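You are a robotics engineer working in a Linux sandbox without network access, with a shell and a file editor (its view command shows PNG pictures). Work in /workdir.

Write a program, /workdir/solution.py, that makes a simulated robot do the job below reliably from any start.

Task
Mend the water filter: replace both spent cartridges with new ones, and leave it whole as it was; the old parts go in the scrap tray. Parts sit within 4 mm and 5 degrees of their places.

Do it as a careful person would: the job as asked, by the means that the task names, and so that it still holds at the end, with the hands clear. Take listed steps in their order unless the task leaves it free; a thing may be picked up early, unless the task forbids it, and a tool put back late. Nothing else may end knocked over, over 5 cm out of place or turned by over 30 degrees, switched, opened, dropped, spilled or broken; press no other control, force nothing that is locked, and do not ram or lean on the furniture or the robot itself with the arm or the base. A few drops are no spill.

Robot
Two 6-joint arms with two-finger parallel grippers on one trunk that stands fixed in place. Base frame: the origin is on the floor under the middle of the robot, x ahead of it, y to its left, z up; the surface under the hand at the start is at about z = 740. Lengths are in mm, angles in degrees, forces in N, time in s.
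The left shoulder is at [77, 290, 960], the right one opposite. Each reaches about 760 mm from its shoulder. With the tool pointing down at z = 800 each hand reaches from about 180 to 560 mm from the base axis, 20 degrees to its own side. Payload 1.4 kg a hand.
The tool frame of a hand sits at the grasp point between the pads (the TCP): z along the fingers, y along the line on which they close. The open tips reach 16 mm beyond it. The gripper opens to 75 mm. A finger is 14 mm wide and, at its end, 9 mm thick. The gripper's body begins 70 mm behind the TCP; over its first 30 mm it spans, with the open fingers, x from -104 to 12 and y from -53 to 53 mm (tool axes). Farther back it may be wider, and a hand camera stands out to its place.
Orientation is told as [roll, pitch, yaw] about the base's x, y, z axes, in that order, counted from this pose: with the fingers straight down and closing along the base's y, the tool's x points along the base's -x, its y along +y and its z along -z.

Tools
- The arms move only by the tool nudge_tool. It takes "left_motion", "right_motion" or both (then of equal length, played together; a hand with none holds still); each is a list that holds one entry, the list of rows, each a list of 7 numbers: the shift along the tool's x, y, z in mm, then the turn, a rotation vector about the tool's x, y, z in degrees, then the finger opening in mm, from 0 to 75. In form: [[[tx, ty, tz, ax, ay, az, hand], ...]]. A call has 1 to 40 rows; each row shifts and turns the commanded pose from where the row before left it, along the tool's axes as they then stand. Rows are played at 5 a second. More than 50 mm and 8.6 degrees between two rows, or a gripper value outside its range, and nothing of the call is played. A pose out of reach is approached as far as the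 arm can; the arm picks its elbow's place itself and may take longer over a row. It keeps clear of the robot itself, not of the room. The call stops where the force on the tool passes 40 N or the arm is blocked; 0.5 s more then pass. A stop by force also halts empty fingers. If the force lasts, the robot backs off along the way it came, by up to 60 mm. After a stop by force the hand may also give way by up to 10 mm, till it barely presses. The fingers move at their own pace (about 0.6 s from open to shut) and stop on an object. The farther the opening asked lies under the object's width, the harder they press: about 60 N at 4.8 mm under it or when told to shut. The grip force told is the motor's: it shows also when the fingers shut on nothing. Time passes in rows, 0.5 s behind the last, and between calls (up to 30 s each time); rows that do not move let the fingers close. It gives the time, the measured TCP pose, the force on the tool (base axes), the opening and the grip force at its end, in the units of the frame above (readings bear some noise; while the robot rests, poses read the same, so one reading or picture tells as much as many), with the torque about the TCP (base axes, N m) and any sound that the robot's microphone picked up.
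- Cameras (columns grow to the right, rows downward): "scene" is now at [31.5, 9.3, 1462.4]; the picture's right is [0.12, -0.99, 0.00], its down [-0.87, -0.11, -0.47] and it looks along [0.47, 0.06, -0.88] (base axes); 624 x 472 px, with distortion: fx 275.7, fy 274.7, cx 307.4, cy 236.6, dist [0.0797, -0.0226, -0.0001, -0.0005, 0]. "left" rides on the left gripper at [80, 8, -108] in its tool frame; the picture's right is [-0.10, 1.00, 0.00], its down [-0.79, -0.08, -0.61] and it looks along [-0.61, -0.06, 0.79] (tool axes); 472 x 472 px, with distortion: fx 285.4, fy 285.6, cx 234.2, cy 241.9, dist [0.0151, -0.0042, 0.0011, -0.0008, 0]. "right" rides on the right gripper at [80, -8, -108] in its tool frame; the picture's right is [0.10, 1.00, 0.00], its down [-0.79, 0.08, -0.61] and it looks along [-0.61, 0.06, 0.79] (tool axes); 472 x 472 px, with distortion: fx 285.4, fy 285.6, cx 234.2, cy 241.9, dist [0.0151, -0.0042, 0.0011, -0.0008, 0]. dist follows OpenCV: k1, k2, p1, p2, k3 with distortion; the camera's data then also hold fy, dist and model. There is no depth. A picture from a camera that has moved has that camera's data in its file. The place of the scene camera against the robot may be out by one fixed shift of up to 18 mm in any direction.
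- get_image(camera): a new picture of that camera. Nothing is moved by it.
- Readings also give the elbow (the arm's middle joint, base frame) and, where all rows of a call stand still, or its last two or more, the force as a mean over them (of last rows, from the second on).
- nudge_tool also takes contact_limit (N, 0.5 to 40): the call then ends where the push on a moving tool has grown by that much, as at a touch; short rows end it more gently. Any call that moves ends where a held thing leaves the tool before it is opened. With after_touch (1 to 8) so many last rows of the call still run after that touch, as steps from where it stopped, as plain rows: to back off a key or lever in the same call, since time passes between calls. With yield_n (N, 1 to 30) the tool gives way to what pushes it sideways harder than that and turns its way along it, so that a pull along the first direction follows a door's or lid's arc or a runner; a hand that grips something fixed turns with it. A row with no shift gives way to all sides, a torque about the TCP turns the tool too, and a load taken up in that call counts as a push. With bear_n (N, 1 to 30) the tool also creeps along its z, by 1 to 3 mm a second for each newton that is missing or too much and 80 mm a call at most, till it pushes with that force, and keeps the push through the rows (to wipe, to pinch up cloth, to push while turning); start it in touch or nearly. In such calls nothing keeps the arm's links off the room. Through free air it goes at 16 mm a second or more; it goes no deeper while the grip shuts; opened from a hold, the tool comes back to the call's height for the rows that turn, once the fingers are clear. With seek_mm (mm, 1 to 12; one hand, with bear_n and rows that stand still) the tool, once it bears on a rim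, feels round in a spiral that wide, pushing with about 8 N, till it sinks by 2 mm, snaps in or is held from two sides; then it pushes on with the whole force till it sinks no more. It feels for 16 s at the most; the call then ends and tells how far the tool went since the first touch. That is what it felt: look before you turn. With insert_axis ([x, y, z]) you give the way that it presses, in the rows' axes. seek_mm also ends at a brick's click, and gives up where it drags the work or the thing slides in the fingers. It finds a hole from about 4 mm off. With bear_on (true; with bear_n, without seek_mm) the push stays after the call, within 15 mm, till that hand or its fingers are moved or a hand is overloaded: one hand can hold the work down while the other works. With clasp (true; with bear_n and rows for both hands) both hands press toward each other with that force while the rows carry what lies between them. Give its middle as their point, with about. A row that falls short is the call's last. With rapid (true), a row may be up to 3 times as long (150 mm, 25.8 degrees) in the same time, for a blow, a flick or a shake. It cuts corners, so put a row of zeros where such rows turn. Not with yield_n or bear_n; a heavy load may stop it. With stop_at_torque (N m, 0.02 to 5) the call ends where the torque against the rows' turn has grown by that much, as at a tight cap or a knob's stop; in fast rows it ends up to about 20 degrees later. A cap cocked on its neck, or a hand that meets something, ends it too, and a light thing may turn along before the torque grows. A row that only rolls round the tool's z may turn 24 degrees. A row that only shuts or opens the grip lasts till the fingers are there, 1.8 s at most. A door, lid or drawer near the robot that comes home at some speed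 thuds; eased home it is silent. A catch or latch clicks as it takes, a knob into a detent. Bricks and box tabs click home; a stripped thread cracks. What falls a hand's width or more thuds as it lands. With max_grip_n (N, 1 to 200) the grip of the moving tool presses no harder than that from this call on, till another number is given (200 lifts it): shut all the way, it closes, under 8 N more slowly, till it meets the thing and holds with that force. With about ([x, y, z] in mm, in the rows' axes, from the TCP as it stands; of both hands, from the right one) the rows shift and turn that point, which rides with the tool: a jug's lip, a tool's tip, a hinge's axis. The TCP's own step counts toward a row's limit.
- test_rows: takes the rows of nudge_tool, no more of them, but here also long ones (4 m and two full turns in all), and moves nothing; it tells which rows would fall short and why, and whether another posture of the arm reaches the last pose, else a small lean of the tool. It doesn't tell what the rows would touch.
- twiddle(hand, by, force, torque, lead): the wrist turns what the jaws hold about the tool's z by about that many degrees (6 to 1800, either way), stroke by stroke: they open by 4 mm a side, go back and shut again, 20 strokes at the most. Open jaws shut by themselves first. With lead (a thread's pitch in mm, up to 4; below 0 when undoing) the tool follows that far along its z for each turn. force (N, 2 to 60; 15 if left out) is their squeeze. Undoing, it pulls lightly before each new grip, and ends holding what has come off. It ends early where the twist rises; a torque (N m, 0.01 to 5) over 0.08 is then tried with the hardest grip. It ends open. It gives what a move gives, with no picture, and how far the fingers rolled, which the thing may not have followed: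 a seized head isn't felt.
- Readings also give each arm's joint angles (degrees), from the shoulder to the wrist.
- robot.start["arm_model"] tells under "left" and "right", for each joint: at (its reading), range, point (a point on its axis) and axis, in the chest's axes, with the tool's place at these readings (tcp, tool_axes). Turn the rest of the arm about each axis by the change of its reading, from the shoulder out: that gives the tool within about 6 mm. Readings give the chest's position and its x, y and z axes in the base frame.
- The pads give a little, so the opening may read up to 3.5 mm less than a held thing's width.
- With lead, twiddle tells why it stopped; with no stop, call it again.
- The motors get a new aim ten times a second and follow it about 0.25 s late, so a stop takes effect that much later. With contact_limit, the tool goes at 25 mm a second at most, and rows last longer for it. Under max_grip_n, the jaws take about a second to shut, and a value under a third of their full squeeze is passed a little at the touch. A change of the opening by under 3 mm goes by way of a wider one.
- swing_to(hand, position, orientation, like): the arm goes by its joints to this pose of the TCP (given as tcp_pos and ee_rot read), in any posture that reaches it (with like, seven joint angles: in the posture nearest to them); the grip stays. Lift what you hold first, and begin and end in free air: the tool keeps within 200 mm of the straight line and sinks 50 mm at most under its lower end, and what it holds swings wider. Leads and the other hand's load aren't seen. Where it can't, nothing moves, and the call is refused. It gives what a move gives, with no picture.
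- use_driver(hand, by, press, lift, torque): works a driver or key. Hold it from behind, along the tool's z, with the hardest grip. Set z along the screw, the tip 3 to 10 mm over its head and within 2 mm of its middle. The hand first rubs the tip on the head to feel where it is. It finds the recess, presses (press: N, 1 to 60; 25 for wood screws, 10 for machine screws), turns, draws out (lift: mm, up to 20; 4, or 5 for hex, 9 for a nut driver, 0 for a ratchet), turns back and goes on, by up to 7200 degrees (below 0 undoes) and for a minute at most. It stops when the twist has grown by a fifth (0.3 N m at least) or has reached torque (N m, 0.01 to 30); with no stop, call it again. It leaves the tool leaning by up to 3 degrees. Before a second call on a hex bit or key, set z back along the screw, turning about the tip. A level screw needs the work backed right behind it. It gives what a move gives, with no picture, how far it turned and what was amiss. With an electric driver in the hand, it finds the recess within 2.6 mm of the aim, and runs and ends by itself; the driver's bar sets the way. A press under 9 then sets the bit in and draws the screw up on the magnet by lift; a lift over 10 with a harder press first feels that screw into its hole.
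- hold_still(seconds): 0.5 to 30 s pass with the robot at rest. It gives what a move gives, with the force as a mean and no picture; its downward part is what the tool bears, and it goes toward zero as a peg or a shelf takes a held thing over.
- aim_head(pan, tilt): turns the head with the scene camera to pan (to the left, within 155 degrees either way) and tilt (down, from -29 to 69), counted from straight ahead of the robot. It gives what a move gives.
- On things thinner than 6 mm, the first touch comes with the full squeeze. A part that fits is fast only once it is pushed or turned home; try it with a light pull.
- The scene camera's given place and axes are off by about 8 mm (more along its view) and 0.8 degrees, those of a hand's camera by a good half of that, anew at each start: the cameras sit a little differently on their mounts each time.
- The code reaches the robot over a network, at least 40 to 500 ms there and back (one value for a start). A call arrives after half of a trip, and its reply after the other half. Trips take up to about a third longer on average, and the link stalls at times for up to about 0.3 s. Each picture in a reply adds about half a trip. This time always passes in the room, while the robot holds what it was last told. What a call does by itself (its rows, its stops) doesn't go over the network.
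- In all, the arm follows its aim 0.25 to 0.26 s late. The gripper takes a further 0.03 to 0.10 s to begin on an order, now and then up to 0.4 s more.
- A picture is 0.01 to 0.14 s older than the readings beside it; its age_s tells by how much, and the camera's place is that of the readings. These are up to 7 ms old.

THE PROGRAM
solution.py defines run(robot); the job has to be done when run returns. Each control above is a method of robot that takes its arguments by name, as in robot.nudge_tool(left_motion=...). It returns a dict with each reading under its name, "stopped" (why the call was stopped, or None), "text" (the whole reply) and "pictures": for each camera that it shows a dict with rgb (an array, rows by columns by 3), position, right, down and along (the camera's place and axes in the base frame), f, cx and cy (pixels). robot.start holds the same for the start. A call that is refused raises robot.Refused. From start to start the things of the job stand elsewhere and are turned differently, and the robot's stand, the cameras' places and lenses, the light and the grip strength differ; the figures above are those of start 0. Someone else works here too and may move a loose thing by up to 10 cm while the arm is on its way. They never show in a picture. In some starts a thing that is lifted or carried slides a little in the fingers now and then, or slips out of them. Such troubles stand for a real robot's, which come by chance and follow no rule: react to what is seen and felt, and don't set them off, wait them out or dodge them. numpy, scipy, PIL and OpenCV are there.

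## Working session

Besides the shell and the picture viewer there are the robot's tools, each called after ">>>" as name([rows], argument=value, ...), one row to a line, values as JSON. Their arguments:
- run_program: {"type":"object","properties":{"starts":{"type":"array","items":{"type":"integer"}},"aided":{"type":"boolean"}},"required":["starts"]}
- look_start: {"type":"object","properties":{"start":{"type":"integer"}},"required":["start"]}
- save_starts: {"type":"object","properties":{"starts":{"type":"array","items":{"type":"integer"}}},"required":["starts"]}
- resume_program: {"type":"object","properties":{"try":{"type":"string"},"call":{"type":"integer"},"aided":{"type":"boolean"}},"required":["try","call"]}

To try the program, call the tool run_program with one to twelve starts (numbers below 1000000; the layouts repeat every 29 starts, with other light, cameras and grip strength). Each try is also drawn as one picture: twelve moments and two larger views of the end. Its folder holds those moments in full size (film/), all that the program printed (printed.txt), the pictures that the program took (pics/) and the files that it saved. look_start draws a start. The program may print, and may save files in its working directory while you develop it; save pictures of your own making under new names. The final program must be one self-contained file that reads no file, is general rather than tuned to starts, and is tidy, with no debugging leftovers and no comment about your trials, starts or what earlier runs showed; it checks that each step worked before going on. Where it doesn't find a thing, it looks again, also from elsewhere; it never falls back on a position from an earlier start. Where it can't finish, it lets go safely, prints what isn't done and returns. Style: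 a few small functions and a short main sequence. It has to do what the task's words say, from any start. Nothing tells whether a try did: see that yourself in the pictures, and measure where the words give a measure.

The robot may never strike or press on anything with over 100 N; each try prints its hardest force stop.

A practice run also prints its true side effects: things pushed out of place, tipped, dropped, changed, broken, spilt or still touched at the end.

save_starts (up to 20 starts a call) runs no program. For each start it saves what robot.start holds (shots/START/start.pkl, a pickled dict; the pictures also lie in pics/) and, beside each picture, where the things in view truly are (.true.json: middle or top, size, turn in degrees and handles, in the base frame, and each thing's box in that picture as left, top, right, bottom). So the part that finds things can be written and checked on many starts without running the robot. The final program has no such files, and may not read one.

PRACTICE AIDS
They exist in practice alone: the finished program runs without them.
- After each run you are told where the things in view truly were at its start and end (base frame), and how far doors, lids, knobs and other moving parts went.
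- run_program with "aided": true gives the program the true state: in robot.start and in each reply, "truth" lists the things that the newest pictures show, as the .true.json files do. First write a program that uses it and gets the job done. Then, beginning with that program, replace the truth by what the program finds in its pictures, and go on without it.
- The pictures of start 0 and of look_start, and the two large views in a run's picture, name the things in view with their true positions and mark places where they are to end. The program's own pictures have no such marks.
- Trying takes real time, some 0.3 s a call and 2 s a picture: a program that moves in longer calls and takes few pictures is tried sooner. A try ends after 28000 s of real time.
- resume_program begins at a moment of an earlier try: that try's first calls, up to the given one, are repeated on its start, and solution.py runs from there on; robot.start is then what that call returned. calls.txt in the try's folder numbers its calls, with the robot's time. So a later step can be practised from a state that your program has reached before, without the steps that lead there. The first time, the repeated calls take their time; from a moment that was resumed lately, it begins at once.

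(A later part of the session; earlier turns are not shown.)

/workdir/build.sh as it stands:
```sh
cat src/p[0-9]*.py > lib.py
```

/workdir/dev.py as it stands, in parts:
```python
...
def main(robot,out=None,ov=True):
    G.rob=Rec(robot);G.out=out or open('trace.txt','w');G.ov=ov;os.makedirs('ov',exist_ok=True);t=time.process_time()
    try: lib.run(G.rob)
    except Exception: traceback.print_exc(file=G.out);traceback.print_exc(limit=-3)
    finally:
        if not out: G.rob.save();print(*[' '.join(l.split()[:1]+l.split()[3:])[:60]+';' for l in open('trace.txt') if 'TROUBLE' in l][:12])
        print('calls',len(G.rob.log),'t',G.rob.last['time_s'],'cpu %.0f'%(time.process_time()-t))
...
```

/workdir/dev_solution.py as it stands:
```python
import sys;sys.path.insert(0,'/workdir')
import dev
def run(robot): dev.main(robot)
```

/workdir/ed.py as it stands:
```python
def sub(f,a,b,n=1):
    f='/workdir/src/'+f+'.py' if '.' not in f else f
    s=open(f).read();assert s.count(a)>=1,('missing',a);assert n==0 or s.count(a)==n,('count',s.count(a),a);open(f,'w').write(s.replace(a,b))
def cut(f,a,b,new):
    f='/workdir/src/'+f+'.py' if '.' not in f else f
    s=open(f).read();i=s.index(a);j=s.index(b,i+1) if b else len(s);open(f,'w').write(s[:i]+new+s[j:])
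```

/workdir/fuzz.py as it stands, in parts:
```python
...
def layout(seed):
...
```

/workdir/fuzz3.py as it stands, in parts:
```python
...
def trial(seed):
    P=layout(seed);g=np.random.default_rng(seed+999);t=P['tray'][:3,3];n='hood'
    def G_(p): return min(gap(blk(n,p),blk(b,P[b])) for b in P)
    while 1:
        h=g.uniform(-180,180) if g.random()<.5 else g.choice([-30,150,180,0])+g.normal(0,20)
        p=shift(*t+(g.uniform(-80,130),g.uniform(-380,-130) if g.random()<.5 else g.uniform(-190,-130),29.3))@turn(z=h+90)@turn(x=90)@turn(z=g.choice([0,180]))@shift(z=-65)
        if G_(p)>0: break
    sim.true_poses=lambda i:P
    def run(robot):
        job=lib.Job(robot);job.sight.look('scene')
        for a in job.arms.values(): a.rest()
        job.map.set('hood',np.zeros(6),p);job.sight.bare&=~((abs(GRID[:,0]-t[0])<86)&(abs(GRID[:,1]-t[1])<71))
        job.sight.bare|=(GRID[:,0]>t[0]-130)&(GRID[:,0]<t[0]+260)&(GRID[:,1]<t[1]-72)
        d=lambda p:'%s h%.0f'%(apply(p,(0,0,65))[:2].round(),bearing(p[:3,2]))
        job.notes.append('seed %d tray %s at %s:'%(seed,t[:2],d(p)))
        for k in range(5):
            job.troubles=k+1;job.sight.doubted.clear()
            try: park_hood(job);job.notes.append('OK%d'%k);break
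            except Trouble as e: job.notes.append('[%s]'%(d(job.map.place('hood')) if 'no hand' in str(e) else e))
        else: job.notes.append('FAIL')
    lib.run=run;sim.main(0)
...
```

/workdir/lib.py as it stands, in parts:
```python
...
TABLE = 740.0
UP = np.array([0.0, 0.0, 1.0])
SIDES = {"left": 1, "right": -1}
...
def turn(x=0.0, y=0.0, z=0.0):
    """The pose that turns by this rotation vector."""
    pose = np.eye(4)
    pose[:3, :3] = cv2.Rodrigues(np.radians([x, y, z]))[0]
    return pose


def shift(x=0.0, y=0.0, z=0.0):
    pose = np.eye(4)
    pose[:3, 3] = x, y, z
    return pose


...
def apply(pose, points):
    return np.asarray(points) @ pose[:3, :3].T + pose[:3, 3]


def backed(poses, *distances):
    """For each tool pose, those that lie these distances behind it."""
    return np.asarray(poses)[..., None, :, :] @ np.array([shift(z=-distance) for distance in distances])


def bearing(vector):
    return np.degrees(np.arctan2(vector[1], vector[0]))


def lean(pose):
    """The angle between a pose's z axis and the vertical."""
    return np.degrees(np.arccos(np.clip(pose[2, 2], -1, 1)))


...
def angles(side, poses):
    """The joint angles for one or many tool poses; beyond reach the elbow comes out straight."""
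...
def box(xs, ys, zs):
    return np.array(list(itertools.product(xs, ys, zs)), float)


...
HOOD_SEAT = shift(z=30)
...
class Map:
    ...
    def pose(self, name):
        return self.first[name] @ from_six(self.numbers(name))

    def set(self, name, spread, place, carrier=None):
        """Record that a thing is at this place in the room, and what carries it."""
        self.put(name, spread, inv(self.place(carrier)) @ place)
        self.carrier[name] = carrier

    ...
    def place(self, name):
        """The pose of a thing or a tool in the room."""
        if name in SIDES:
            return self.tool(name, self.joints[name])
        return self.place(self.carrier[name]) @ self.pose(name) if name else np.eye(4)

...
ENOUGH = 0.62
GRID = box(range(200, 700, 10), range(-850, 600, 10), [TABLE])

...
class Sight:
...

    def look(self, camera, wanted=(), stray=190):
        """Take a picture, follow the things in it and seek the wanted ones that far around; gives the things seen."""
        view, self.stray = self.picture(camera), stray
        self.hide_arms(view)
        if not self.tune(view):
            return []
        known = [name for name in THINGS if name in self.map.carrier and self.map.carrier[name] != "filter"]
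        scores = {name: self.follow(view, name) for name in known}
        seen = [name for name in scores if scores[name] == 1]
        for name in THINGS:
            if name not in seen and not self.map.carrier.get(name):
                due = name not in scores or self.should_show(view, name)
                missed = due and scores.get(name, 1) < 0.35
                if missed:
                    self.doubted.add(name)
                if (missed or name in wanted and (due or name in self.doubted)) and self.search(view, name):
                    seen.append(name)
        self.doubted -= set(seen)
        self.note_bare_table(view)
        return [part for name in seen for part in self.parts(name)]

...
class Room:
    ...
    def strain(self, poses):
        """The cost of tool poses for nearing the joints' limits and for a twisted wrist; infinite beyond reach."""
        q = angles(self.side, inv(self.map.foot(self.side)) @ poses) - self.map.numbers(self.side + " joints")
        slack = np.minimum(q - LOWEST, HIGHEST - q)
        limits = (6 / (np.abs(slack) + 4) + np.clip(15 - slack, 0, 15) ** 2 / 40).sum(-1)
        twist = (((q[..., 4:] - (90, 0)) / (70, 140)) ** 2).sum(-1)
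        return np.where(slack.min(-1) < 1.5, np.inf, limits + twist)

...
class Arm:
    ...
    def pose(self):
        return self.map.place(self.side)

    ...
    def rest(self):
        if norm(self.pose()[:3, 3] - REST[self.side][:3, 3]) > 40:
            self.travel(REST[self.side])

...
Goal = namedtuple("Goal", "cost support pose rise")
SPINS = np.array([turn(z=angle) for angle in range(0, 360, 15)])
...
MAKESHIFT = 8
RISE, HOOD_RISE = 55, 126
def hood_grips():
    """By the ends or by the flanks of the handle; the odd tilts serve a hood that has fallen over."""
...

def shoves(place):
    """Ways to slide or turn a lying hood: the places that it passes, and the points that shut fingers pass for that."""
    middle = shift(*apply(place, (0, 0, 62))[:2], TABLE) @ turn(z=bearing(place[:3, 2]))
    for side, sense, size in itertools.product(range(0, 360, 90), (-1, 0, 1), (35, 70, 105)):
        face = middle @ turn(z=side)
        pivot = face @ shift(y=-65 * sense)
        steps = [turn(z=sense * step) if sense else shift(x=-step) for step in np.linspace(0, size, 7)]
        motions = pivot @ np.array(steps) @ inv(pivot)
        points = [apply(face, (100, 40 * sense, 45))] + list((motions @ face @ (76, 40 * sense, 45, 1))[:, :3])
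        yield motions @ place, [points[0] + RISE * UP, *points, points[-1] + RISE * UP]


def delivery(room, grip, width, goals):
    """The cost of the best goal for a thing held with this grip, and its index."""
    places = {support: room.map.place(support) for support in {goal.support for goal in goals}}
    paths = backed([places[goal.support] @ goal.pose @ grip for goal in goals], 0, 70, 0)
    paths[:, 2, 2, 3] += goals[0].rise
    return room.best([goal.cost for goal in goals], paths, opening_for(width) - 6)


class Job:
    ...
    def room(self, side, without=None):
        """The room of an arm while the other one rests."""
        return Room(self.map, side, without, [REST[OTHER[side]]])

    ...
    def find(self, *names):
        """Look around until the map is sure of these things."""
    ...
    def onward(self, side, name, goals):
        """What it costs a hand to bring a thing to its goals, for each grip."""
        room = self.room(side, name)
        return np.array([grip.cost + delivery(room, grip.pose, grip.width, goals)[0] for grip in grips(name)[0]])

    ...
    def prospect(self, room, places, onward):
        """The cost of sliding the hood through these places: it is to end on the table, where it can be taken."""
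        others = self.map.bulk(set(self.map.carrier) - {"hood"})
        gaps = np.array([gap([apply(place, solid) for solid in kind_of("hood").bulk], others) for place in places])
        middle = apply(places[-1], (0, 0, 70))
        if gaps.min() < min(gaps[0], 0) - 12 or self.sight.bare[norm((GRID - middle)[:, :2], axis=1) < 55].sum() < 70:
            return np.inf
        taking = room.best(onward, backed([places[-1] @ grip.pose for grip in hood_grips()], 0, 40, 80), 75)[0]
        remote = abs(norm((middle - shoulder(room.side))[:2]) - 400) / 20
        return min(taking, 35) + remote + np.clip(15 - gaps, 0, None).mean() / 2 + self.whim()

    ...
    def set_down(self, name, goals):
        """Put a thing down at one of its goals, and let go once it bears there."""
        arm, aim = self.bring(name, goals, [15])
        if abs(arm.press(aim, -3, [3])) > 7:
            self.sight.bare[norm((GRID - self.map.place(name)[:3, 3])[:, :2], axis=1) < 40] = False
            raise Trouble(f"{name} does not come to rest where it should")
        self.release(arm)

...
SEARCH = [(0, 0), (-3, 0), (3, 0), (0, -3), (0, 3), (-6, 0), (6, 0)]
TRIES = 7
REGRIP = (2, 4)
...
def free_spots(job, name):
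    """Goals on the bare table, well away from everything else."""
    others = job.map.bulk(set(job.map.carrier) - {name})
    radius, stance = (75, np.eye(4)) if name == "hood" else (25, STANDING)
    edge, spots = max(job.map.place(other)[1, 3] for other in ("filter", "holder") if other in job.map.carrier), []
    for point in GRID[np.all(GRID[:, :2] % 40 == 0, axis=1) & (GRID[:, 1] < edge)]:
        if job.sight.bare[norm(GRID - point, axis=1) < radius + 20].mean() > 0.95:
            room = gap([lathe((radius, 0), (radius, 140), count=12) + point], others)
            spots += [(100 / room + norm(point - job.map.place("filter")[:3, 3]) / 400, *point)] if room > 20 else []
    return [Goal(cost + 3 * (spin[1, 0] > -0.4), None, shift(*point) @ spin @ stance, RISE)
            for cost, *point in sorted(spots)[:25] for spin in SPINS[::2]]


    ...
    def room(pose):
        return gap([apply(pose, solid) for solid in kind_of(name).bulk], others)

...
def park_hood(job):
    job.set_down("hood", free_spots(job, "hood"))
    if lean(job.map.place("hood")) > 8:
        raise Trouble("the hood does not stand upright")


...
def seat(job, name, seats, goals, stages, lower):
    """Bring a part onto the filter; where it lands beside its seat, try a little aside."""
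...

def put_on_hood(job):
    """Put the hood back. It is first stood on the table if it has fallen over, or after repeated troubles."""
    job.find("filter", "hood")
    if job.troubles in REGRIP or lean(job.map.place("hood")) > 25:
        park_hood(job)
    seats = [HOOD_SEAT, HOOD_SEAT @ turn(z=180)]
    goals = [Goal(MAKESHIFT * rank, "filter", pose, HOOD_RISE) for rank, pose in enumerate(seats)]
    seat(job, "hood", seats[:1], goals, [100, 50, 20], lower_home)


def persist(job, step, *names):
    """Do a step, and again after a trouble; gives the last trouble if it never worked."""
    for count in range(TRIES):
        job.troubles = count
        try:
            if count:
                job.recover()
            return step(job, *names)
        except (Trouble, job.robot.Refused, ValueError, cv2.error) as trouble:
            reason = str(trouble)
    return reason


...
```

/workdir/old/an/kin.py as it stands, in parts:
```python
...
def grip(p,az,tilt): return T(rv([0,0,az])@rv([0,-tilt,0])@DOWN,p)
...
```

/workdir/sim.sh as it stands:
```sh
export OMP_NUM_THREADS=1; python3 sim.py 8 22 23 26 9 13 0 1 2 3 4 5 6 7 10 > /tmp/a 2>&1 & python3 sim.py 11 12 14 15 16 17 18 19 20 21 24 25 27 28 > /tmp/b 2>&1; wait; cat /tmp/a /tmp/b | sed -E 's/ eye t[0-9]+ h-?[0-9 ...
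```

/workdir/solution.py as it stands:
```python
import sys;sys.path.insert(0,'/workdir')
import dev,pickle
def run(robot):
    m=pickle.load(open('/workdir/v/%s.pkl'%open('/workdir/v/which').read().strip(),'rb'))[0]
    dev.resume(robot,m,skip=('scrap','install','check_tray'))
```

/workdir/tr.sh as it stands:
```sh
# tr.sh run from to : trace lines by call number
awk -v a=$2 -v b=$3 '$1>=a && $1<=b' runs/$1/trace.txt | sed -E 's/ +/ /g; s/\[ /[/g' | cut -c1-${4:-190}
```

View /workdir/v/o.png

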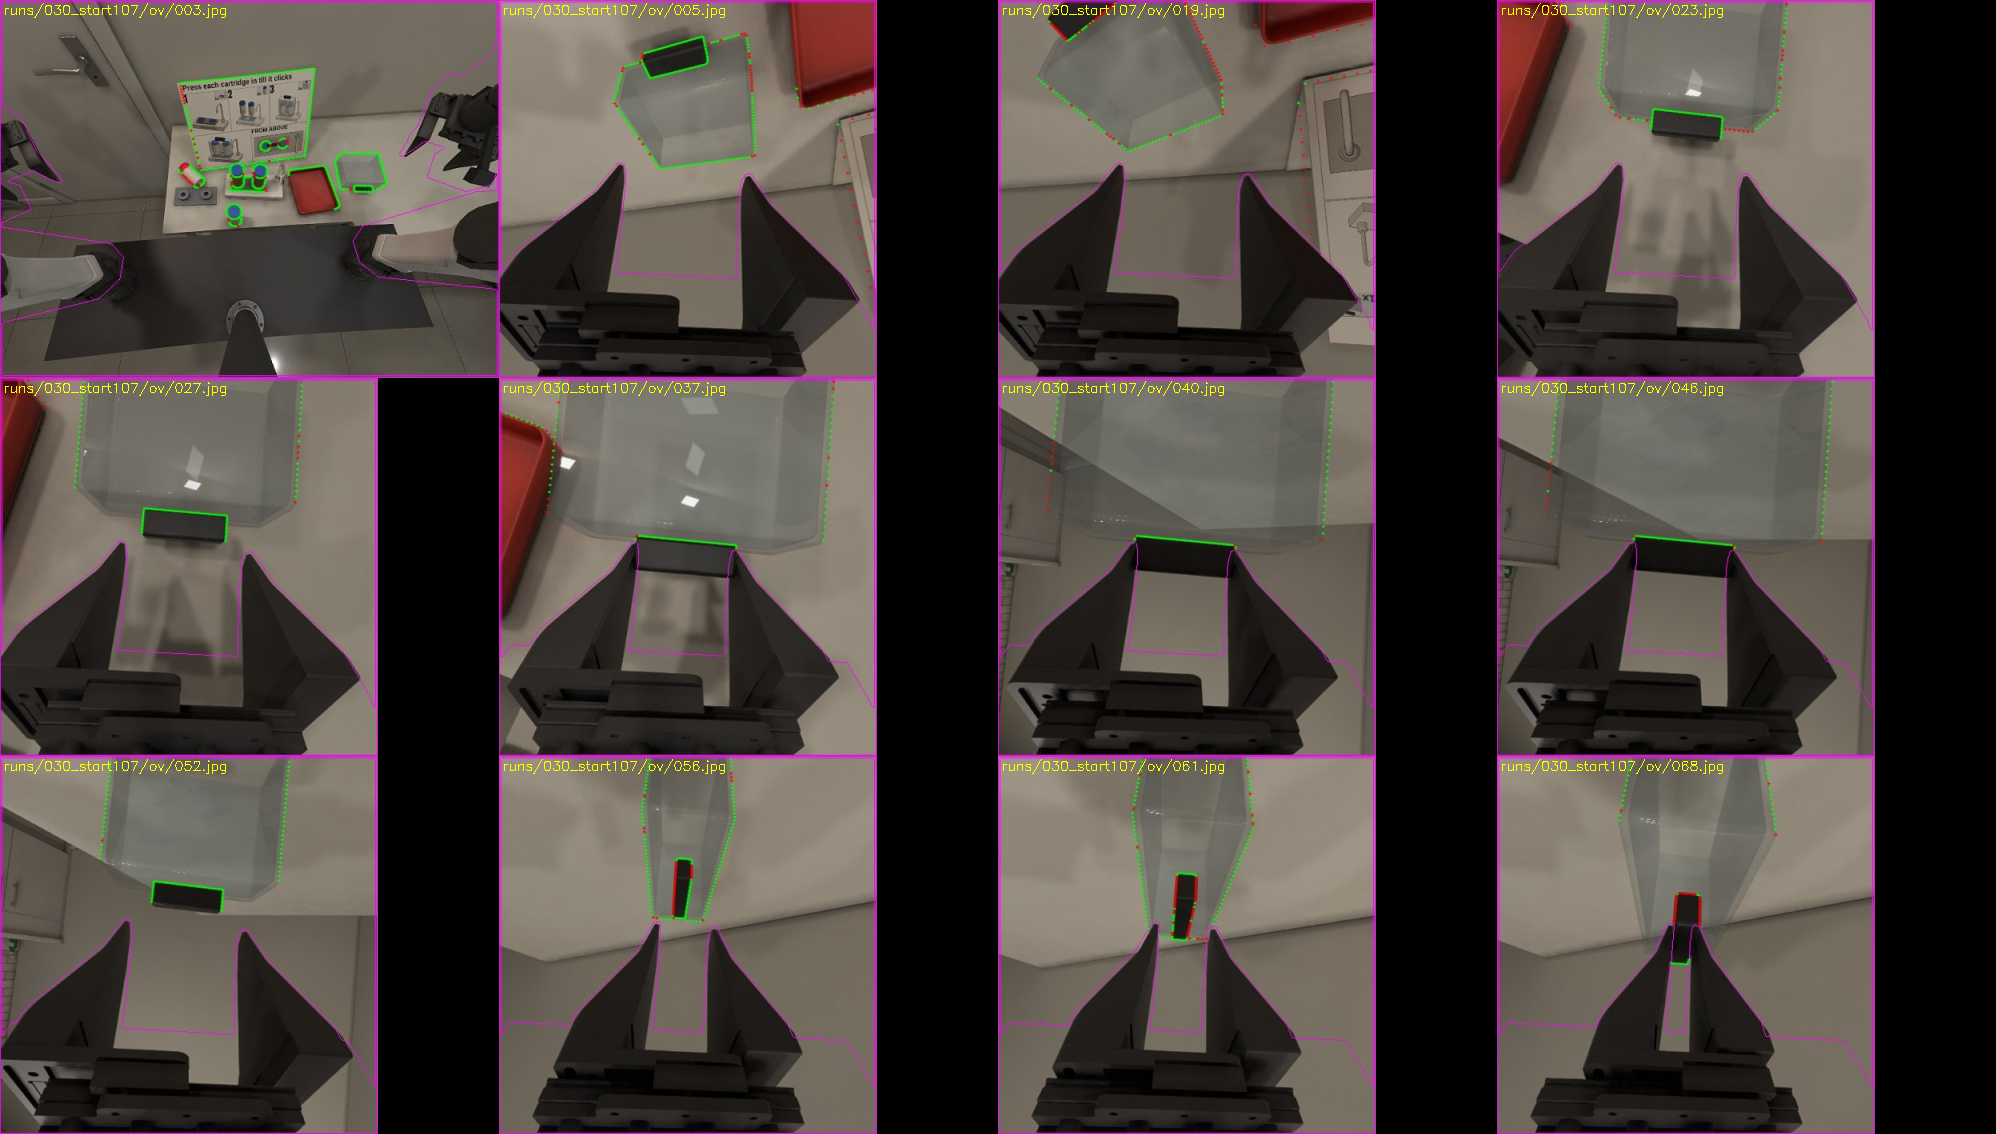

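```bash
cd /workdir && cat > e.py <<'E'
from ed import *
sub('p9','3 * (spin[1, 0] > -0.4)','3 * (spin[1, 0] > -0.7)')
cut('p9','def put_on_hood','def persist','''def put_on_hood(job):
    """Put the hood back the way round that it was; the other way is a last resort.

    It is first stood on the table if it has fallen over, or after repeated troubles.
    """
    job.find("filter", "hood")
    if job.troubles in REGRIP or lean(job.map.place("hood")) > 25:
        park_hood(job)
    goals = [Goal(0, "filter", HOOD_SEAT, HOOD_RISE)]
    if job.troubles > max(REGRIP):
        goals.append(Goal(MAKESHIFT, "filter", HOOD_SEAT @ turn(z=180), HOOD_RISE))
    seat(job, "hood", [HOOD_SEAT], goals, [100, 50, 20], lower_home)


''')
sub('p9','TRIES = 7','TRIES = 9')
E
python3 e.py && sh build.sh && echo m45 > v/which
```

```text
(no output)
```

>>> resume_program(try="020_start45", call=38, aided=true)

```text
start 45: the program ran to its end; ended at 289 s after 98 calls; force stops 0; side effects: none; picture: runs/031_start45/film.png
truly, at the start (base frame, mm): water filter middle [414.0, -6.0, 828.0], turned -89.0 degrees; filter hood middle [418.0, 16.0, 839.0], turned -89.0 degrees; fresh cartridge middle [584.0, 217.0, 794.0], turned 177.0 degrees; fresh cartridge middle [364.0, 166.0, 794.0], turned 162.0 degrees; spent cartridge middle [417.0, 53.0, 825.0], turned -89.0 degrees; spent cartridge middle [419.0, -21.0, 825.0], turned -89.0 degrees; filter scrap top [435.0, -240.0, 744.0], turned -90.0 degrees; scrap tray middle [435.0, -240.0, 755.0], turned -90.0 degrees; cartridge holder middle [470.0, 200.0, 751.0], turned -90.0 degrees; filter leaflet middle [651.0, -76.0, 873.0], turned -93.0 degrees
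truly, at the end (base frame, mm): water filter middle [414.0, -6.0, 828.0], turned -89.0 degrees; filter hood middle [417.0, 16.0, 839.0], turned -89.0 degrees; fresh cartridge middle [584.0, 217.0, 794.0], turned 177.0 degrees; fresh cartridge middle [364.0, 166.0, 794.0], turned 162.0 degrees; spent cartridge middle [417.0, 53.0, 825.0], turned -89.0 degrees; spent cartridge middle [419.0, -22.0, 825.0], turned -89.0 degrees; filter scrap top [435.0, -240.0, 744.0], turned -90.0 degrees; scrap tray middle [435.0, -240.0, 755.0], turned -90.0 degrees; cartridge holder middle [470.0, 200.0, 751.0], turned -90.0 degrees
17 no hand can take hood;
calls 99 t 288.6 cpu 25
```

```bash
cd /workdir && sh tr.sh 031_start45 0 99 200 | grep -v "=settle\|=move\|=push\|=jaws" | cut -c1-150 | head -40
```

```text
 3 108 =look scene fir hod(-19,117,26|91) try let hor fr1 fr2 ERR hood(13,-7,-6|1) tray(7,-3,-0|2) fresh2(-2,3,1|1)
 3 108 take_off_hood 
 3 108 pick hood
 3 108 shove_hood [410.4 -406.5 764.4] h147 l92
 4 112 =travel (341,-385,919 t25 h-17) r miss [-0.5 0.3 -1.9] [-0.1 0.9 -0.1] F[1 -1 0] w75.1
 5 112 =look right hod(-10,1,2|3) try(-5,-2,-0|0) let(-3,-4,0|0) ERR hood(5,-4,-1|-1) tray(5,-3,-0|1) leaflet(7,-3,0|-0)
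 7 119 =travel (302,-385,840 t8 h-62) r miss [-2.7 2.6 0.4] [-0.2 0.5 -1. ] F[1 0 -1] w1.3
 17 140 =shove_hood [475.9 -412. 769.4] h-145 l90
 17 140 TROUBLE no hand can take hood
 17 140 recover 
 17 140 take_off_hood 
 18 144 =travel (461,-361,923 t25 h-9) r miss [-0.2 -0.7 -2.5] [0.2 0.5 0.4] F[1 0 -2] w75.0
 19 144 =look right hod(18,-20,-2|17) try(-8,8,-0|0) let(-8,8,0|0) ERR hood(4,-0,-2|-0) tray(4,-3,-0|1) leaflet(7,-3,0|-0)
 19 144 pick hood
 19 144 grasp right hood (417,-437,774 t49 h18) grip (0,4,140 t40 h-90)
 21 151 =travel (360,-456,826 t49 h18) r miss [-4.7 -0.1 -2.6] [-0.6 1.1 0.5] F[0 0 0] w75.0
 23 152 =look right hod(3,-2,1|1) let ERR hood(7,-3,-3|-0)
 27 158 =look right let ERR 
 34 170 =look right hod(3,-0,-1|0)[in hand [-0.2 5.9 142.8] l91] let ERR hood(9,-3,-2|1) leaflet(7,-3,0|-0)
 35 176 =travel (205,-597,938 t40 h-150) r miss [0.9 0.1 0.9] [-0. -0.3 0.4] F[-3 1 -2] w59.1
 37 178 =look right hod[in hand [0.6 5.9 141.8] l1] ERR hood(5,-4,1|1)
 40 181 =look right hod[in hand [0.9 5.9 141.3] l0] ERR hood(5,-3,2|1)
 43 187 release hood at [200.3 -599.5 740.6] lean 0
 46 191 =look right ERR 
 47 198 =travel (161,-515,940 t25 h-65) r miss [-0.4 -0.9 1.6] [0.4 -0.2 -0.4] F[0 0 0] w69.3
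 48 198 =look right hod(-1,-0,-1|1) ERR hood(5,-5,-0|0)
 48 198 put_on_hood 
 48 198 pick hood
 48 198 grasp right hood (197,-603,880 t30 h31) grip (-0,-3,141 t30 h90)
 50 205 =travel (162,-624,950 t30 h31) r miss [-1.5 -2.4 -0.9] [-0.2 0.7 0.4] F[0 0 0] w74.9
 52 207 =look right fir hod try fr1 ERR hood(5,-6,-1|0)
 57 213 =look right fir hod try fr1 ERR hood(5,-6,-1|0)
 63 223 =look right fir hod(-1,-2,0|0)[in hand [0.1 -2.6 141.6] l0] try let fr1 ERR hood(5,-7,-2|1)
 64 233 =travel (405,27,1037 t30 h2) r miss [-3.4 0.6 0.9] [0. 0.1 0.5] F[-3 -4 -6] w59.3
 65 238 =travel (236,162,1080 t40 h-38) l miss [-2.8 1.4 1.6] [-0.1 -0. -0.1] F[0 0 1] w75.1
 67 240 =look right fir hod(3,1,-5|1)[in hand [-0. -2.5 147.4] l2] hor fr2 ERR 
 68 240 =look left fir(2,-1,-0|0) hod(3,-1,0|0)[in hand [-0.2 -3.1 147.1] l2] try let(1,-1,-0|0) hor(2,-1,0|0) fr1(2,-1,0|0) fr2(1,-2,0|0) ERR leaflet
 70 243 =look right fir hod[in hand [0.1 -2.7 147.5] l0] fr2 ERR 
 71 243 =look left fir hod[in hand [-0.1 -2.7 147.3] l0] try let hor fr1 fr2 ERR leaflet(5,-3,0|-1)
 74 248 =look right fir hod[in hand [0.2 -2.4 147.5] l0] hor fr2 ERR 
```

View /workdir/runs/031_start45/film.png

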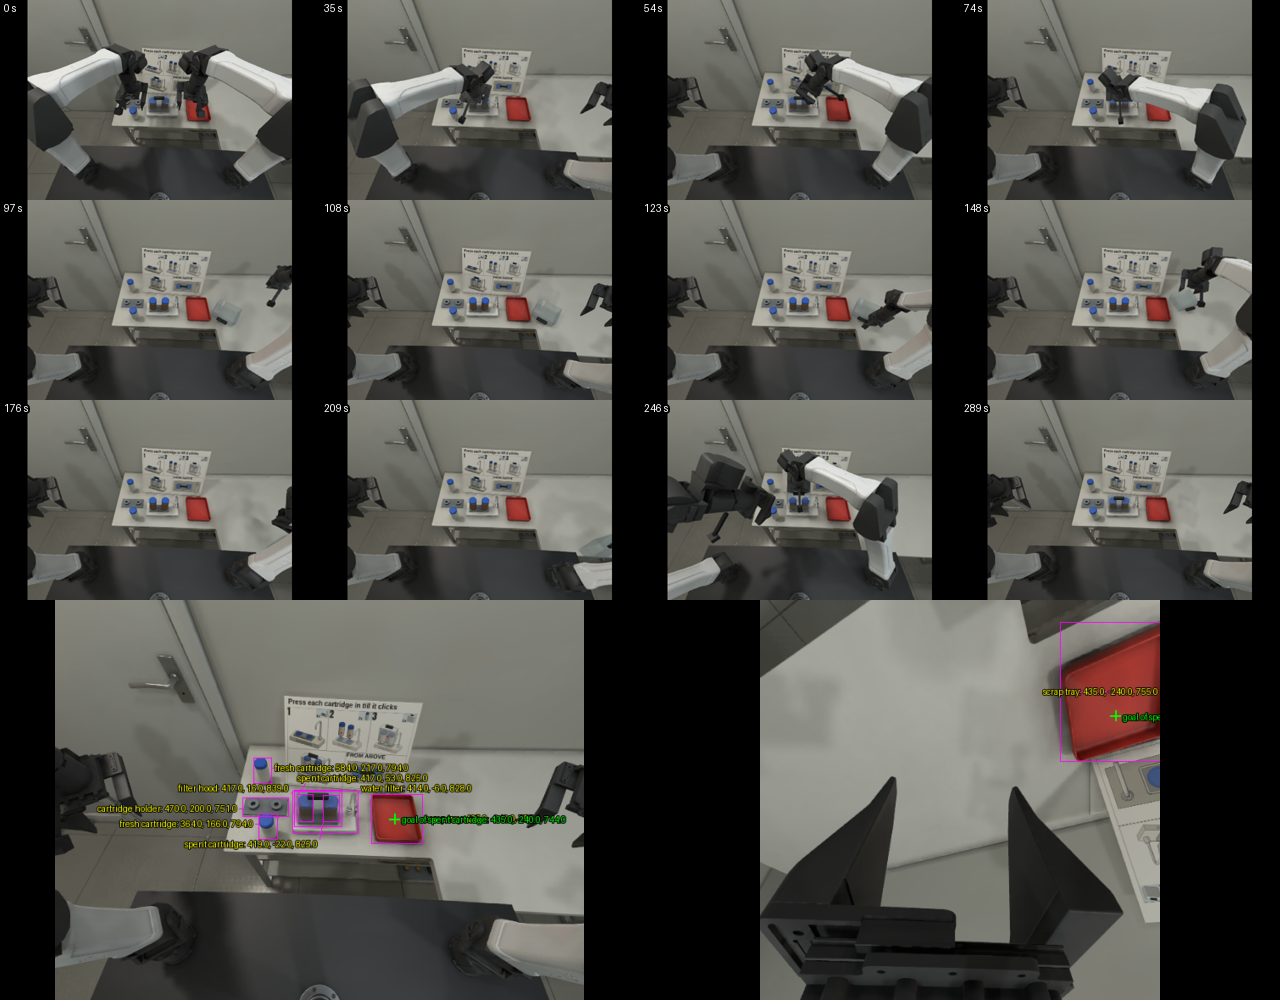

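```bash
cd /workdir && cat > e.py <<'E'
from ed import *
cut('p8','def shoves(place)','def delivery','''def shoves(place):
    """Ways to slide or turn a lying hood: the places that it passes, and the points that shut fingers pass for that."""
    middle = shift(*apply(place, (0, 0, 62))[:2], TABLE) @ turn(z=bearing(place[:3, 2]))
    for side, sense, size in itertools.product(range(0, 360, 90), (-1, 0, 1), (25, 50, 75)):
        face = middle @ turn(z=side)
        pivot = face @ shift(y=-100 * sense)
        steps = [turn(z=sense * step) if sense else shift(x=-1.5 * step) for step in np.linspace(0, size, 6)]
        motions = pivot @ np.array(steps) @ inv(pivot)
        points = [apply(face, (100, 42 * sense, 45))] + [apply(move @ face, (76, 42 * sense, 45)) for move in motions]
        yield motions @ place, [points[0] + RISE * UP, *points, points[-1] + RISE * UP]


''')
sub('p8','self.sight.bare[norm((GRID - middle)[:, :2], axis=1) < 55].sum() < 70','self.sight.bareness(middle, 55) < 0.75')
sub('p5','''    def look(self''','''    def bareness(self, point, radius):
        """The share of a disc on the table that was seen bare."""
        return self.bare[norm((GRID - point)[:, :2], axis=1) < radius].sum() / (np.pi * (radius / CELL) ** 2)

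    def look(self''')
sub('p5','GRID = box(range(200, 700, 10), range(-850, 600, 10), [TABLE])','CELL = 10\nGRID = box(range(160, 800, CELL), range(-900, 600, CELL), [TABLE])')
sub('p9','job.sight.bare[norm(GRID - point, axis=1) < radius + 20].mean() > 0.95','job.sight.bareness(point, radius + 20) > 0.95')
sub('fuzz3.py',"try: park_hood(job);job.notes.append('OK%d'%k);break","try: (put_on_hood if seed%2 else park_hood)(job);job.notes.append('OK%d'%k);break")
sub('fuzz3.py',"for k in range(5):","for k in range(8):")
sub('fuzz3.py',"        for k in range(8):","        job.map.set('spent 1',np.zeros(6),shift(*t+(-40,46,26))@turn(x=-90))\n        for k in range(8):")
sub('fuzz3.py',"else: job.notes.append('FAIL')","else: job.notes.append('FAIL');return\n        if seed%2==0:\n            for k in range(9):\n                job.troubles=k\n                try: put_on_hood(job);job.notes.append('ON%d'%k);break\n                except Trouble as e: job.notes.append('x')\n            else: job.notes.append('FAIL')")
sub('fuzz3.py',"@turn(z=g.choice([0,180]))@shift(z=-65)","@shift(z=-65)\n        if p[1,0]>0: p=p@turn(z=180)")
E
python3 e.py && sh build.sh && python3 - <<'E'
import numpy as np
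for r in (45,55,95):
    g=np.mgrid[-200:201:10,-200:201:10];print(r,(np.hypot(*g)<r).sum()/(np.pi*(r/10)**2))
E
export OMP_NUM_THREADS=1; (python3 fuzz3.py r 0 30 > /tmp/a 2>&1 & python3 fuzz3.py r 30 60 > /tmp/b 2>&1; wait); cat /tmp/a /tmp/b | sed -E 's/^0 //; s/rows [0-9]+ looks [0-9]+ //; s/ +/ /g; s/\.//g; s/ eye t[0-9]+ h-?[0-9]+//g; s/ho:[rl]w[0-9]+ t[0-9]+ h-?[0-9]+ ->\([-0-9,]+\) t[0-9]+ h-?[0-9]+ l0\|/P/g; s/tray \[[^]]*\] //' | cut -c1-170
```

```text
45 1.0846114640336573
55 1.0206961639612462
95 1.0334049490509771
7s seed 0 at [ 563 -395] h-71: [[ 456 -431] h-71] P OK1 P ON0
4s seed 1 at [ 348 -419] h34: P P OK0
21s seed 2 at [ 585 -620] h-22: [[ 609 -585] h-47] [[ 636 -560] h-47] [[ 672 -538] h-72] [[ 714 -534] h-97] [[ 714 -534] h-97] [[ 714 -534] h-97] [[ 714 -534] h-97] [[ 71
19s seed 3 at [ 562 -636] h-51: [[ 536 -668] h-26] [[ 519 -702] h-26] [[ 545 -669] h-51] [[ 519 -702] h-26] [[ 502 -736] h-26] [[ 492 -776] h-1] [[ 534 -788] h-26] [[ 524
5s seed 4 at [ 459 -285] h-88: P OK0 P ON0
9s seed 5 at [ 384 -415] h-133: P [[ 520 -520] h-22] P [[ 440 -520] h-30] [[ 440 -520] h-30] P [[ 480 -520] h-28] P OK4
9s seed 6 at [ 471 -404] h128: [[ 441 -525] h-157] P OK1 x x P P ON2
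5s seed 7 at [ 468 -420] h36: P P OK0
12s seed 8 at [ 490 -523] h114: [[ 408 -521] h64] P OK1 x x P x x P P ON4
11s seed 9 at [ 362 -473] h144: [[ 438 -431] h94] P [[ 440 -560] h-13] [[ 440 -560] h-13] P P OK3
5s seed 10 at [ 415 -314] h-62: P OK0 P ON0
8s seed 11 at [ 448 -479] h13: [[ 367 -571] h88] P P OK1
8s seed 12 at [ 400 -644] h23: [[ 335 -586] h73] P OK1 P ON0
9s seed 13 at [ 455 -300] h101: [[ 414 -318] h126] P [[ 560 -480] h-14] [[ 560 -480] h-14] P [[ 480 -520] h-28] P OK4
12s seed 14 at [ 349 -366] h140: [[ 379 -484] h65] P OK1 x x P x x P P ON4
20s seed 15 at [ 594 -349] h31: [[ 622 -380] h56] [[ 653 -401] h56] [[ 674 -370] h56] [[ 706 -391] h56] [[ 738 -362] h31] [[ 738 -362] h31] [[ 738 -362] h31] [[ 738 -362]
7s seed 16 at [ 490 -612] h39: [[ 525 -536] h89] P OK1 P ON0
10s seed 17 at [ 429 -305] h-21: P P OK0
4s seed 18 at [ 531 -516] h129: P OK0 P ON0
7s seed 19 at [ 526 -389] h-8: [[ 436 -477] h-83] P P OK1
6s seed 20 at [ 503 -467] h-37: [[ 382 -500] h-112] P OK1 P ON0
7s seed 21 at [ 453 -461] h-24: [[ 393 -356] h-99] P P OK1
9s seed 22 at [ 613 -576] h-151: P OK0 x x P x x P x P ON5
11s seed 23 at [ 379 -349] h151: [[ 500 -336] h-134] P [[ 440 -520] h-30] [[ 440 -520] h-30] P [[ 280 -560] h-59] P OK4
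9s seed 24 at [ 496 -431] h146: [[ 504 -556] h-139] P OK1 x x P P ON2
5s seed 25 at [ 433 -493] h-87: P P OK0
8s seed 26 at [ 459 -459] h174: P OK0 x x P x x P x x x x x FAIL
5s seed 27 at [ 296 -427] h34: P P OK0
19s seed 28 at [ 364 -299] h145: [[ 404 -414] h70] P OK1 x x P x x P x P ON5
8s seed 29 at [ 443 -502] h-10: [[ 400 -502] h15] P P OK1
4s seed 30 at [ 294 -547] h-18: P OK0 P ON0
9s seed 31 at [ 357 -386] h-19: P P OK0
6s seed 32 at [ 547 -543] h17: [[ 473 -639] h92] P OK1 P ON0
5s seed 33 at [ 555 -408] h144: P P OK0
5s seed 34 at [ 338 -584] h7: P OK0 P ON0
15s seed 35 at [ 448 -422] h38: [[ 481 -448] h63] [[ 448 -422] h38] [[ 471 -451] h38] [[ 389 -472] h-12] P P OK4
12s seed 36 at [ 408 -466] h134: [[ 390 -590] h-151] P OK1 x x P x x P x P ON5
7s seed 37 at [ 359 -503] h108: P [[ 280 -720] h-40] P P OK1
5s seed 38 at [ 383 -475] h-69: P OK0 P ON0
8s seed 39 at [ 488 -481] h-145: P [[ 560 -560] h-25] P [[ 440 -560] h-34] [[ 440 -560] h-34] P [[ 440 -560] h-34] P OK4
11s seed 40 at [ 459 -415] h152: [[ 454 -502] h-158] P OK1 x x P x x P x P ON5
7s seed 41 at [ 498 -312] h6: [[ 407 -393] h81] P P OK1
10s seed 42 at [ 348 -350] h148: [[ 238 -392] h73] P OK1 P ON0
8s seed 43 at [ 476 -419] h-46: [[ 351 -433] h-121] P P OK1
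8s seed 44 at [ 439 -521] h-143: P OK0 x x P x x P x P ON5
8s seed 45 at [ 543 -509] h145: P [[ 440 -600] h-17] P [[ 440 -560] h-34] [[ 440 -560] h-34] P [[ 440 -560] h-34] [[ 440 -560] h-34] [[ 440 -560] h-34] [[ 440 -560] h-34]
12s seed 46 at [ 374 -309] h-141: [[ 445 -396] h-141] P OK1 x x P x x P x P ON5
8s seed 47 at [ 393 -492] h113: P [[ 280 -520] h-71] P [[ 280 -560] h-59] [[ 280 -560] h-59] P [[ 360 -560] h-44] P OK4
5s seed 48 at [ 375 -414] h18: P OK0 P ON0
5s seed 49 at [ 301 -424] h22: P P OK0
7s seed 50 at [ 568 -355] h17: [[ 495 -451] h92] P OK1 P ON0
8s seed 51 at [ 514 -447] h-73: [[ 428 -435] h-123] P P OK1
5s seed 52 at [ 445 -400] h-11: P OK0 P ON0
7s seed 53 at [ 405 -658] h4: [[ 494 -575] h79] P P OK1
12s seed 54 at [ 334 -460] h166: [[ 418 -447] h-144] P OK1 x x P x x P x P ON5
10s seed 55 at [ 506 -356] h110: [[ 400 -395] h110] P [[ 520 -560] h-29] [[ 520 -560] h-29] P [[ 480 -520] h-28] P OK4
11s seed 56 at [ 389 -478] h134: [[ 358 -559] h-176] P OK1 x x P P ON2
5s seed 57 at [ 378 -353] h-64: P P OK0
7s seed 58 at [ 424 -576] h-4: [[ 344 -604] h46] P OK1 P ON0
4s seed 59 at [ 546 -482] h144: P P OK0
```

```bash
cd /workdir && cat > e.py <<'E'
from ed import *
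sub('p9','''    return [Goal(cost + 3 * (spin[1, 0] > -0.7), None,''','''    askew = 8 * np.maximum(SPINS[:, 1, 0] + 0.85, 0) * (name == "hood")
    return [Goal(cost + extra, None,''')
sub('p9','for cost, *point in sorted(spots)[:25] for spin in SPINS[::2]]','for cost, *point in sorted(spots)[:25] for spin, extra in zip(SPINS[::2], askew[::2])]')
sub('p9','"""Goals on the bare table, well away from everything else."""','"""Goals on the bare table, well away from everything else; the hood had best face as it does on the filter."""')
sub('p9','job.troubles > max(REGRIP)','job.troubles > min(REGRIP)')
E
python3 e.py && sh build.sh && cat > f3.sh <<'E'
export OMP_NUM_THREADS=1; (python3 fuzz3.py r $1 $2 > /tmp/a 2>&1 & python3 fuzz3.py r $2 $3 > /tmp/b 2>&1; wait); cat /tmp/a /tmp/b | sed -E 's/^0 [0-9]+s //; s/rows [0-9]+ looks [0-9]+ //; s/ +/ /g; s/\.//g; s/ eye t[0-9]+ h-?[0-9]+//g; s/ho:[rl]w[0-9]+ t[0-9]+ h-?[0-9]+ ->\([-0-9,]+\) t[0-9]+ h-?[0-9]+ l0\|/P/g; s/tray \[[^]]*\] //; s/\[\[[^]]*\] h-?[0-9]+\]/s/g; s/seed //; s/ at .*:/:/; s/ //g' | tr '\n' ' '
E
sh f3.sh 0 40 80
```

```text
0:sPOK1PON0 1:PPOK0 2:ssssssssFAIL 3:ssssssssFAIL 4:POK0PON0 5:PsPPOK1 6:sPOK1xxPPON2 7:PPOK0 8:sPOK1xxPPON2 9:sPsPOK2 10:POK0PON0 11:sPPOK1 12:sPOK1PON0 13:sPsPOK2 14:sPOK1xxPxPON3 15:sssPPOK3 16:sPOK1PON0 17:PPOK0 18:POK0xxPPON2 19:sPPOK1 20:sPOK1PON0 21:sPPOK1 22:POK0xxPPON2 23:sPsPOK2 24:sPOK1xxPPON2 25:PPOK0 26:POK0xxPPON2 27:PPOK0 28:sPOK1xxPPON2 29:sPPOK1 30:POK0PON0 31:PPOK0 32:sPOK1PON0 33:PsPPOK1 34:POK0PON0 35:ssPPOK2 36:sPOK1xxPxPON3 37:PPOK0 38:POK0PON0 39:PsPPOK1 40:sPOK1xxPPON2 41:sPPOK1 42:sPOK1xxPPON2 43:sPPOK1 44:POK0xxPxxPxxxxxFAIL 45:PsPPOK1 46:sPOK1xxPPON2 47:PsPsPOK2 48:POK0PON0 49:PPOK0 50:sPOK1PON0 51:sPPOK1 52:POK0PON0 53:sPPOK1 54:sPOK1xxPPON2 55:sPsPOK2 56:sPOK1xxPPON2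 57:PPOK0 58:sPOK1PON0 59:PsPPOK1 60:POK0PON0 61:PsPPOK1 62:POK0PON0 63:sPsPOK2 64:POK0xxPPON2 65:sPPOK1 66:POK0xxPPON2 67:PPOK0 68:sPOK1xxPPON2 69:PPOK0 70:sPOK1PON0 71:sPsPOK2 72:POK0xxPxPON3 73:PsPPOK1 74:sPOK1xxPPON2 75:PsPPOK1 76:sPOK1xxPPON2 77:sPsPOK2 78:sPOK1PON0 79:PsPPOK1 
```

```bash
cd /workdir && python3 fuzz3.py 44 | sed -E 's/ +/ /g' | cut -c1-700
```

```text
0 8s rows 324 looks 19 seed 44 tray [ 435. -340.] at [ 439. -521.] h-143: ho:rw59 t30 h37 ->(403,-715) t60 h-120 l0| OK0 x x ho:rw13 t30 h-30 ->(398,-677) t30 h-60 l0| x x ho:rw13 t30 h-60 ->(398,-677) t30 h-60 l0| x x x x x FAIL
```

```bash
cd /workdir && python3 fuzz.py 44 | sed -E 's/ +/ /g' | cut -c1-520; cat > lie3.py <<'E'
import sys;sys.argv=sys.argv[:1]
from fuzz import *
P=layout(44);sim.true_poses=lambda i:P
def run(robot):
    job=lib.Job(robot);job.sight.look('scene')
    for a in job.arms.values(): a.rest()
    job.map.set('hood',np.zeros(6),shift(400,-680,740)@turn(z=-60))
    goals=[Goal(0,'filter',HOOD_SEAT,HOOD_RISE)];on=job.onward('right','hood',goals);room=job.room('right','hood')
    for g,o in zip(hood_grips(),on):
        if o<np.inf:
            p=job.map.place('hood')@g.pose;pa=backed(p,0,40,80)
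            print(round(180-lean(g.pose)),round(bearing(g.pose[:3,2])),g.width,round(o,1),room.strain(pa),angles('right',pa)[[0,2]].round().tolist())
lib.run=run;sim.main(0)
E
python3 lie3.py
```

```text
seed 44 tray [ 435. -340.] filt [ 410.8 -107.1] -71 [336. 147.3] l0 h0 [394. 54.1] l90 h153
0 24s rows 1111 looks 65 ho:rw59 t30 h19 ->(437,-598) t30 h-30 l0| sp:r t35 h-56 eye t55 h-63 ->(385,-351) t15 h90 l50| sp:r t35 h34 eye t55 h-56 ->(485,-351) t15 h90 l50| fr:r t35 h54 eye t40 h-51 ->(421,-141) t35 h-26 l0| fr:r t35 h-27 eye t55 h-68 ->(398,-72) t55 h-26 l0| ho:rw59 t30 h-30 eye t55 h-49 ->(407,-108) t30 h19 l0|
20 90 59 1.0 [5.5 inf inf] [[-50.0, 62.0, 32.0, 83.0, 70.0, -80.0], [-53.0, 63.0, 14.0, 101.0, 70.0, -83.0]]
30 90 59 0.8 [2.4 inf inf] [[-54.0, 59.0, 39.0, 78.0, 60.0, -83.0], [-58.0, 64.0, 14.0, 101.0, 60.0, -88.0]]
40 90 59 1.2 [ 2. inf inf] [[-57.0, 58.0, 43.0, 76.0, 50.0, -86.0], [-63.0, 66.0, 14.0, 102.0, 50.0, -94.0]]
50 90 59 1.7 [2.2 inf inf] [[-60.0, 59.0, 45.0, 76.0, 40.0, -90.0], [-67.0, 69.0, 14.0, 105.0, 41.0, -101.0]]
0 0s rows 35 looks 1 
```

```bash
cd /workdir && cat > e.py <<'E'
from ed import *
sub('p9','''    askew = 8 * np.maximum(SPINS[:, 1, 0] + 0.85, 0) * (name == "hood")
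    return [Goal(cost + extra, None, shift(*point) @ spin @ stance, RISE)
            for cost, *point in sorted(spots)[:25] for spin, extra in zip(SPINS[::2], askew[::2])]
''','''    return [Goal(cost, None, shift(*point) @ spin @ stance, RISE)
            for cost, *point in sorted(spots)[:25] for spin in SPINS[::2]]


def hood_spots(job):
    """Free spots for the hood; those are best from which a hand can easily put it back."""
    onward = {side: job.onward(side, "hood", [HOOD_HOME]) for side in SIDES}
    rooms, holds = [job.room(side) for side in SIDES], np.array([grip.pose for grip in hood_grips()])

    def way_back(goal):
        paths = backed(goal.pose @ holds, 0, 90)
        return min((room.strain(paths).max(1) + onward[room.side]).min() for room in rooms)

    return [goal._replace(cost=goal.cost + np.clip(way_back(goal), 3, 15)) for goal in free_spots(job, "hood")]
''')
sub('p9','; the hood had best face as it does on the filter.','.')
sub('p9','job.set_down("hood", free_spots(job, "hood"))','job.set_down("hood", hood_spots(job))')
sub('p9','''    goals = [Goal(0, "filter", HOOD_SEAT, HOOD_RISE)]
    if job.troubles > min(REGRIP):
        goals.append(Goal(MAKESHIFT, "filter", HOOD_SEAT @ turn(z=180), HOOD_RISE))
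''','''    goals = [HOOD_HOME]
    if job.troubles > min(REGRIP):
        goals.append(Goal(MAKESHIFT, "filter", HOOD_SEAT @ turn(z=180), HOOD_RISE))
''')
sub('p9','TRIES = 9','HOOD_HOME = Goal(0, "filter", HOOD_SEAT, HOOD_RISE)\nTRIES = 9')
E
python3 e.py && sh build.sh && sh f3.sh 0 40 80
```

```text
0:sPOK1PON0 1:PPOK0 2:ssssssssFAIL 3:ssssssssFAIL 4:POK0PON0 5:PPOK0 6:sPOK1PON0 7:PPOK0 8:sPOK1PON0 9:sPPOK1 10:POK0PON0 11:sPPOK1 12:sPOK1PON0 13:sPsPOK2 14:sPOK1PON0 15:ssssssssFAIL 16:sPOK1PON0 17:PPOK0 18:POK0PON0 19:sPPOK1 20:sPOK1PON0 21:sPPOK1 22:POK0PON0 23:sPPOK1 24:sPOK1PON0 25:PPOK0 26:POK0xxPPON2 27:PPOK0 28:sPOK1PON0 29:sPPOK1 30:POK0PON0 31:PPOK0 32:sPOK1PON0 33:PPOK0 34:POK0PON0 35:ssPPOK2 36:sPOK1PON0 37:PPOK0 38:POK0PON0 39:PPOK0 40:sPOK1PON0 41:sPPOK1 42:sPOK1PON0 43:sPPOK1 44:POK0xxPxPON3 45:PsPPOK1 46:sPOK1PON0 47:PPOK0 48:POK0PON0 49:PPOK0 50:sPOK1PON0 51:sPPOK1 52:POK0PON0 53:sPPOK1 54:sPOK1PON0 55:sPPOK1 56:sPOK1PON0 57:PPOK0 58:sPOK1PON0 59:PPOK0 60:POK0PON0 61:PPOK0 62:POK0PON0 63:sPPOK1 64:POK0PON0 65:sPPOK1 66:POK0PON0 67:PPOK0 68:sPOK1PON0 69:PPOK0 70:sPOK1PON0 71:sPPOK1 72:POK0PON0 73:PPOK0 74:sPOK1PON0 75:PPOK0 76:sPOK1PON0 77:sPPOK1 78:sPOK1PON0 79:PPOK0 
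```

```bash
cd /workdir && mkdir -p old/src_031 && cp src/*.py old/src_031/; export OMP_NUM_THREADS=1; (python3 sim.py 8 22 23 26 9 13 0 1 2 3 4 5 6 7 10 > /tmp/a 2>&1 & python3 sim.py 11 12 14 15 16 17 18 19 20 21 24 25 27 28 > /tmp/b 2>&1; wait); cat /tmp/a /tmp/b | awk '{ if ($0 ~ /FAIL|fail|RANGE|Error/) print; else { s=$1; n=split($0,p,"|"); sub(/.*ho:/,"",p[1]); print s, p[1] } }' | tr '\n' ';'; cp dev_solution.py solution.py
```

```text
8 rw59 t60 h-7 ->(594,-400) t60 h0 l0;22 rw59 t60 h2 ->(594,-400) t60 h0 l0;23 rw59 t50 h-1 ->(595,-400) t50 h0 l0;26 rw59 t40 h13 ->(515,-400) t40 h0 l0;9 rw59 t40 h3 ->(556,-478) t40 h-30 l0;13 rw59 t30 h4 ->(437,-558) t30 h-30 l0;0 rw13 t30 h76 ->(477,-478) t30 h-30 l0;1 rw59 t60 h-13 ->(594,-440) t60 h0 l0;2 rw59 t30 h8 ->(517,-478) t30 h-30 l0;3 rw59 t30 h6 ->(437,-558) t30 h-30 l0;4 rw59 t60 h-2 ->(634,-440) t60 h0 l0;5 rw59 t20 h-1 ->(358,-599) t20 h-30 l0;6 rw59 t40 h7 ->(556,-478) t40 h-30 l0;7 rw59 t40 h-8 ->(556,-438) t40 h-30 l0;10 rw59 t30 h23 ->(517,-478) t30 h-30 l0;11 rw59 t30 h3 ->(477,-558) t30 h-30 l0;12 rw59 t50 h0 ->(595,-440) t50 h0 l0;14 rw59 t20 h14 ->(358,-599) t20 h-30 l0;15 rw59 t30 h3 ->(437,-598) t30 h-30 l0;16 rw59 t40 h1 ->(516,-478) t40 h-30 l0;17 rw59 t30 h27 ->(437,-598) t30 h-30 l0;18 rw59 t30 h-1 ->(477,-478) t30 h-30 l0;19 rw13 t40 h69 ->(596,-478) t40 h-30 l0;20 rw59 t30 h-6 ->(477,-558) t30 h-30 l0;21 rw59 t30 h32 ->(477,-478) t30 h-30 l0;24 rw59 t30 h9 ->(477,-478) t30 h-30 l0;25 rw13 t30 h88 ->(477,-438) t30 h-30 l0;27 rw59 t30 h5 ->(477,-438) t30 h-30 l0;28 rw59 t30 h8 ->(437,-558) t30 h-30 l0;
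```

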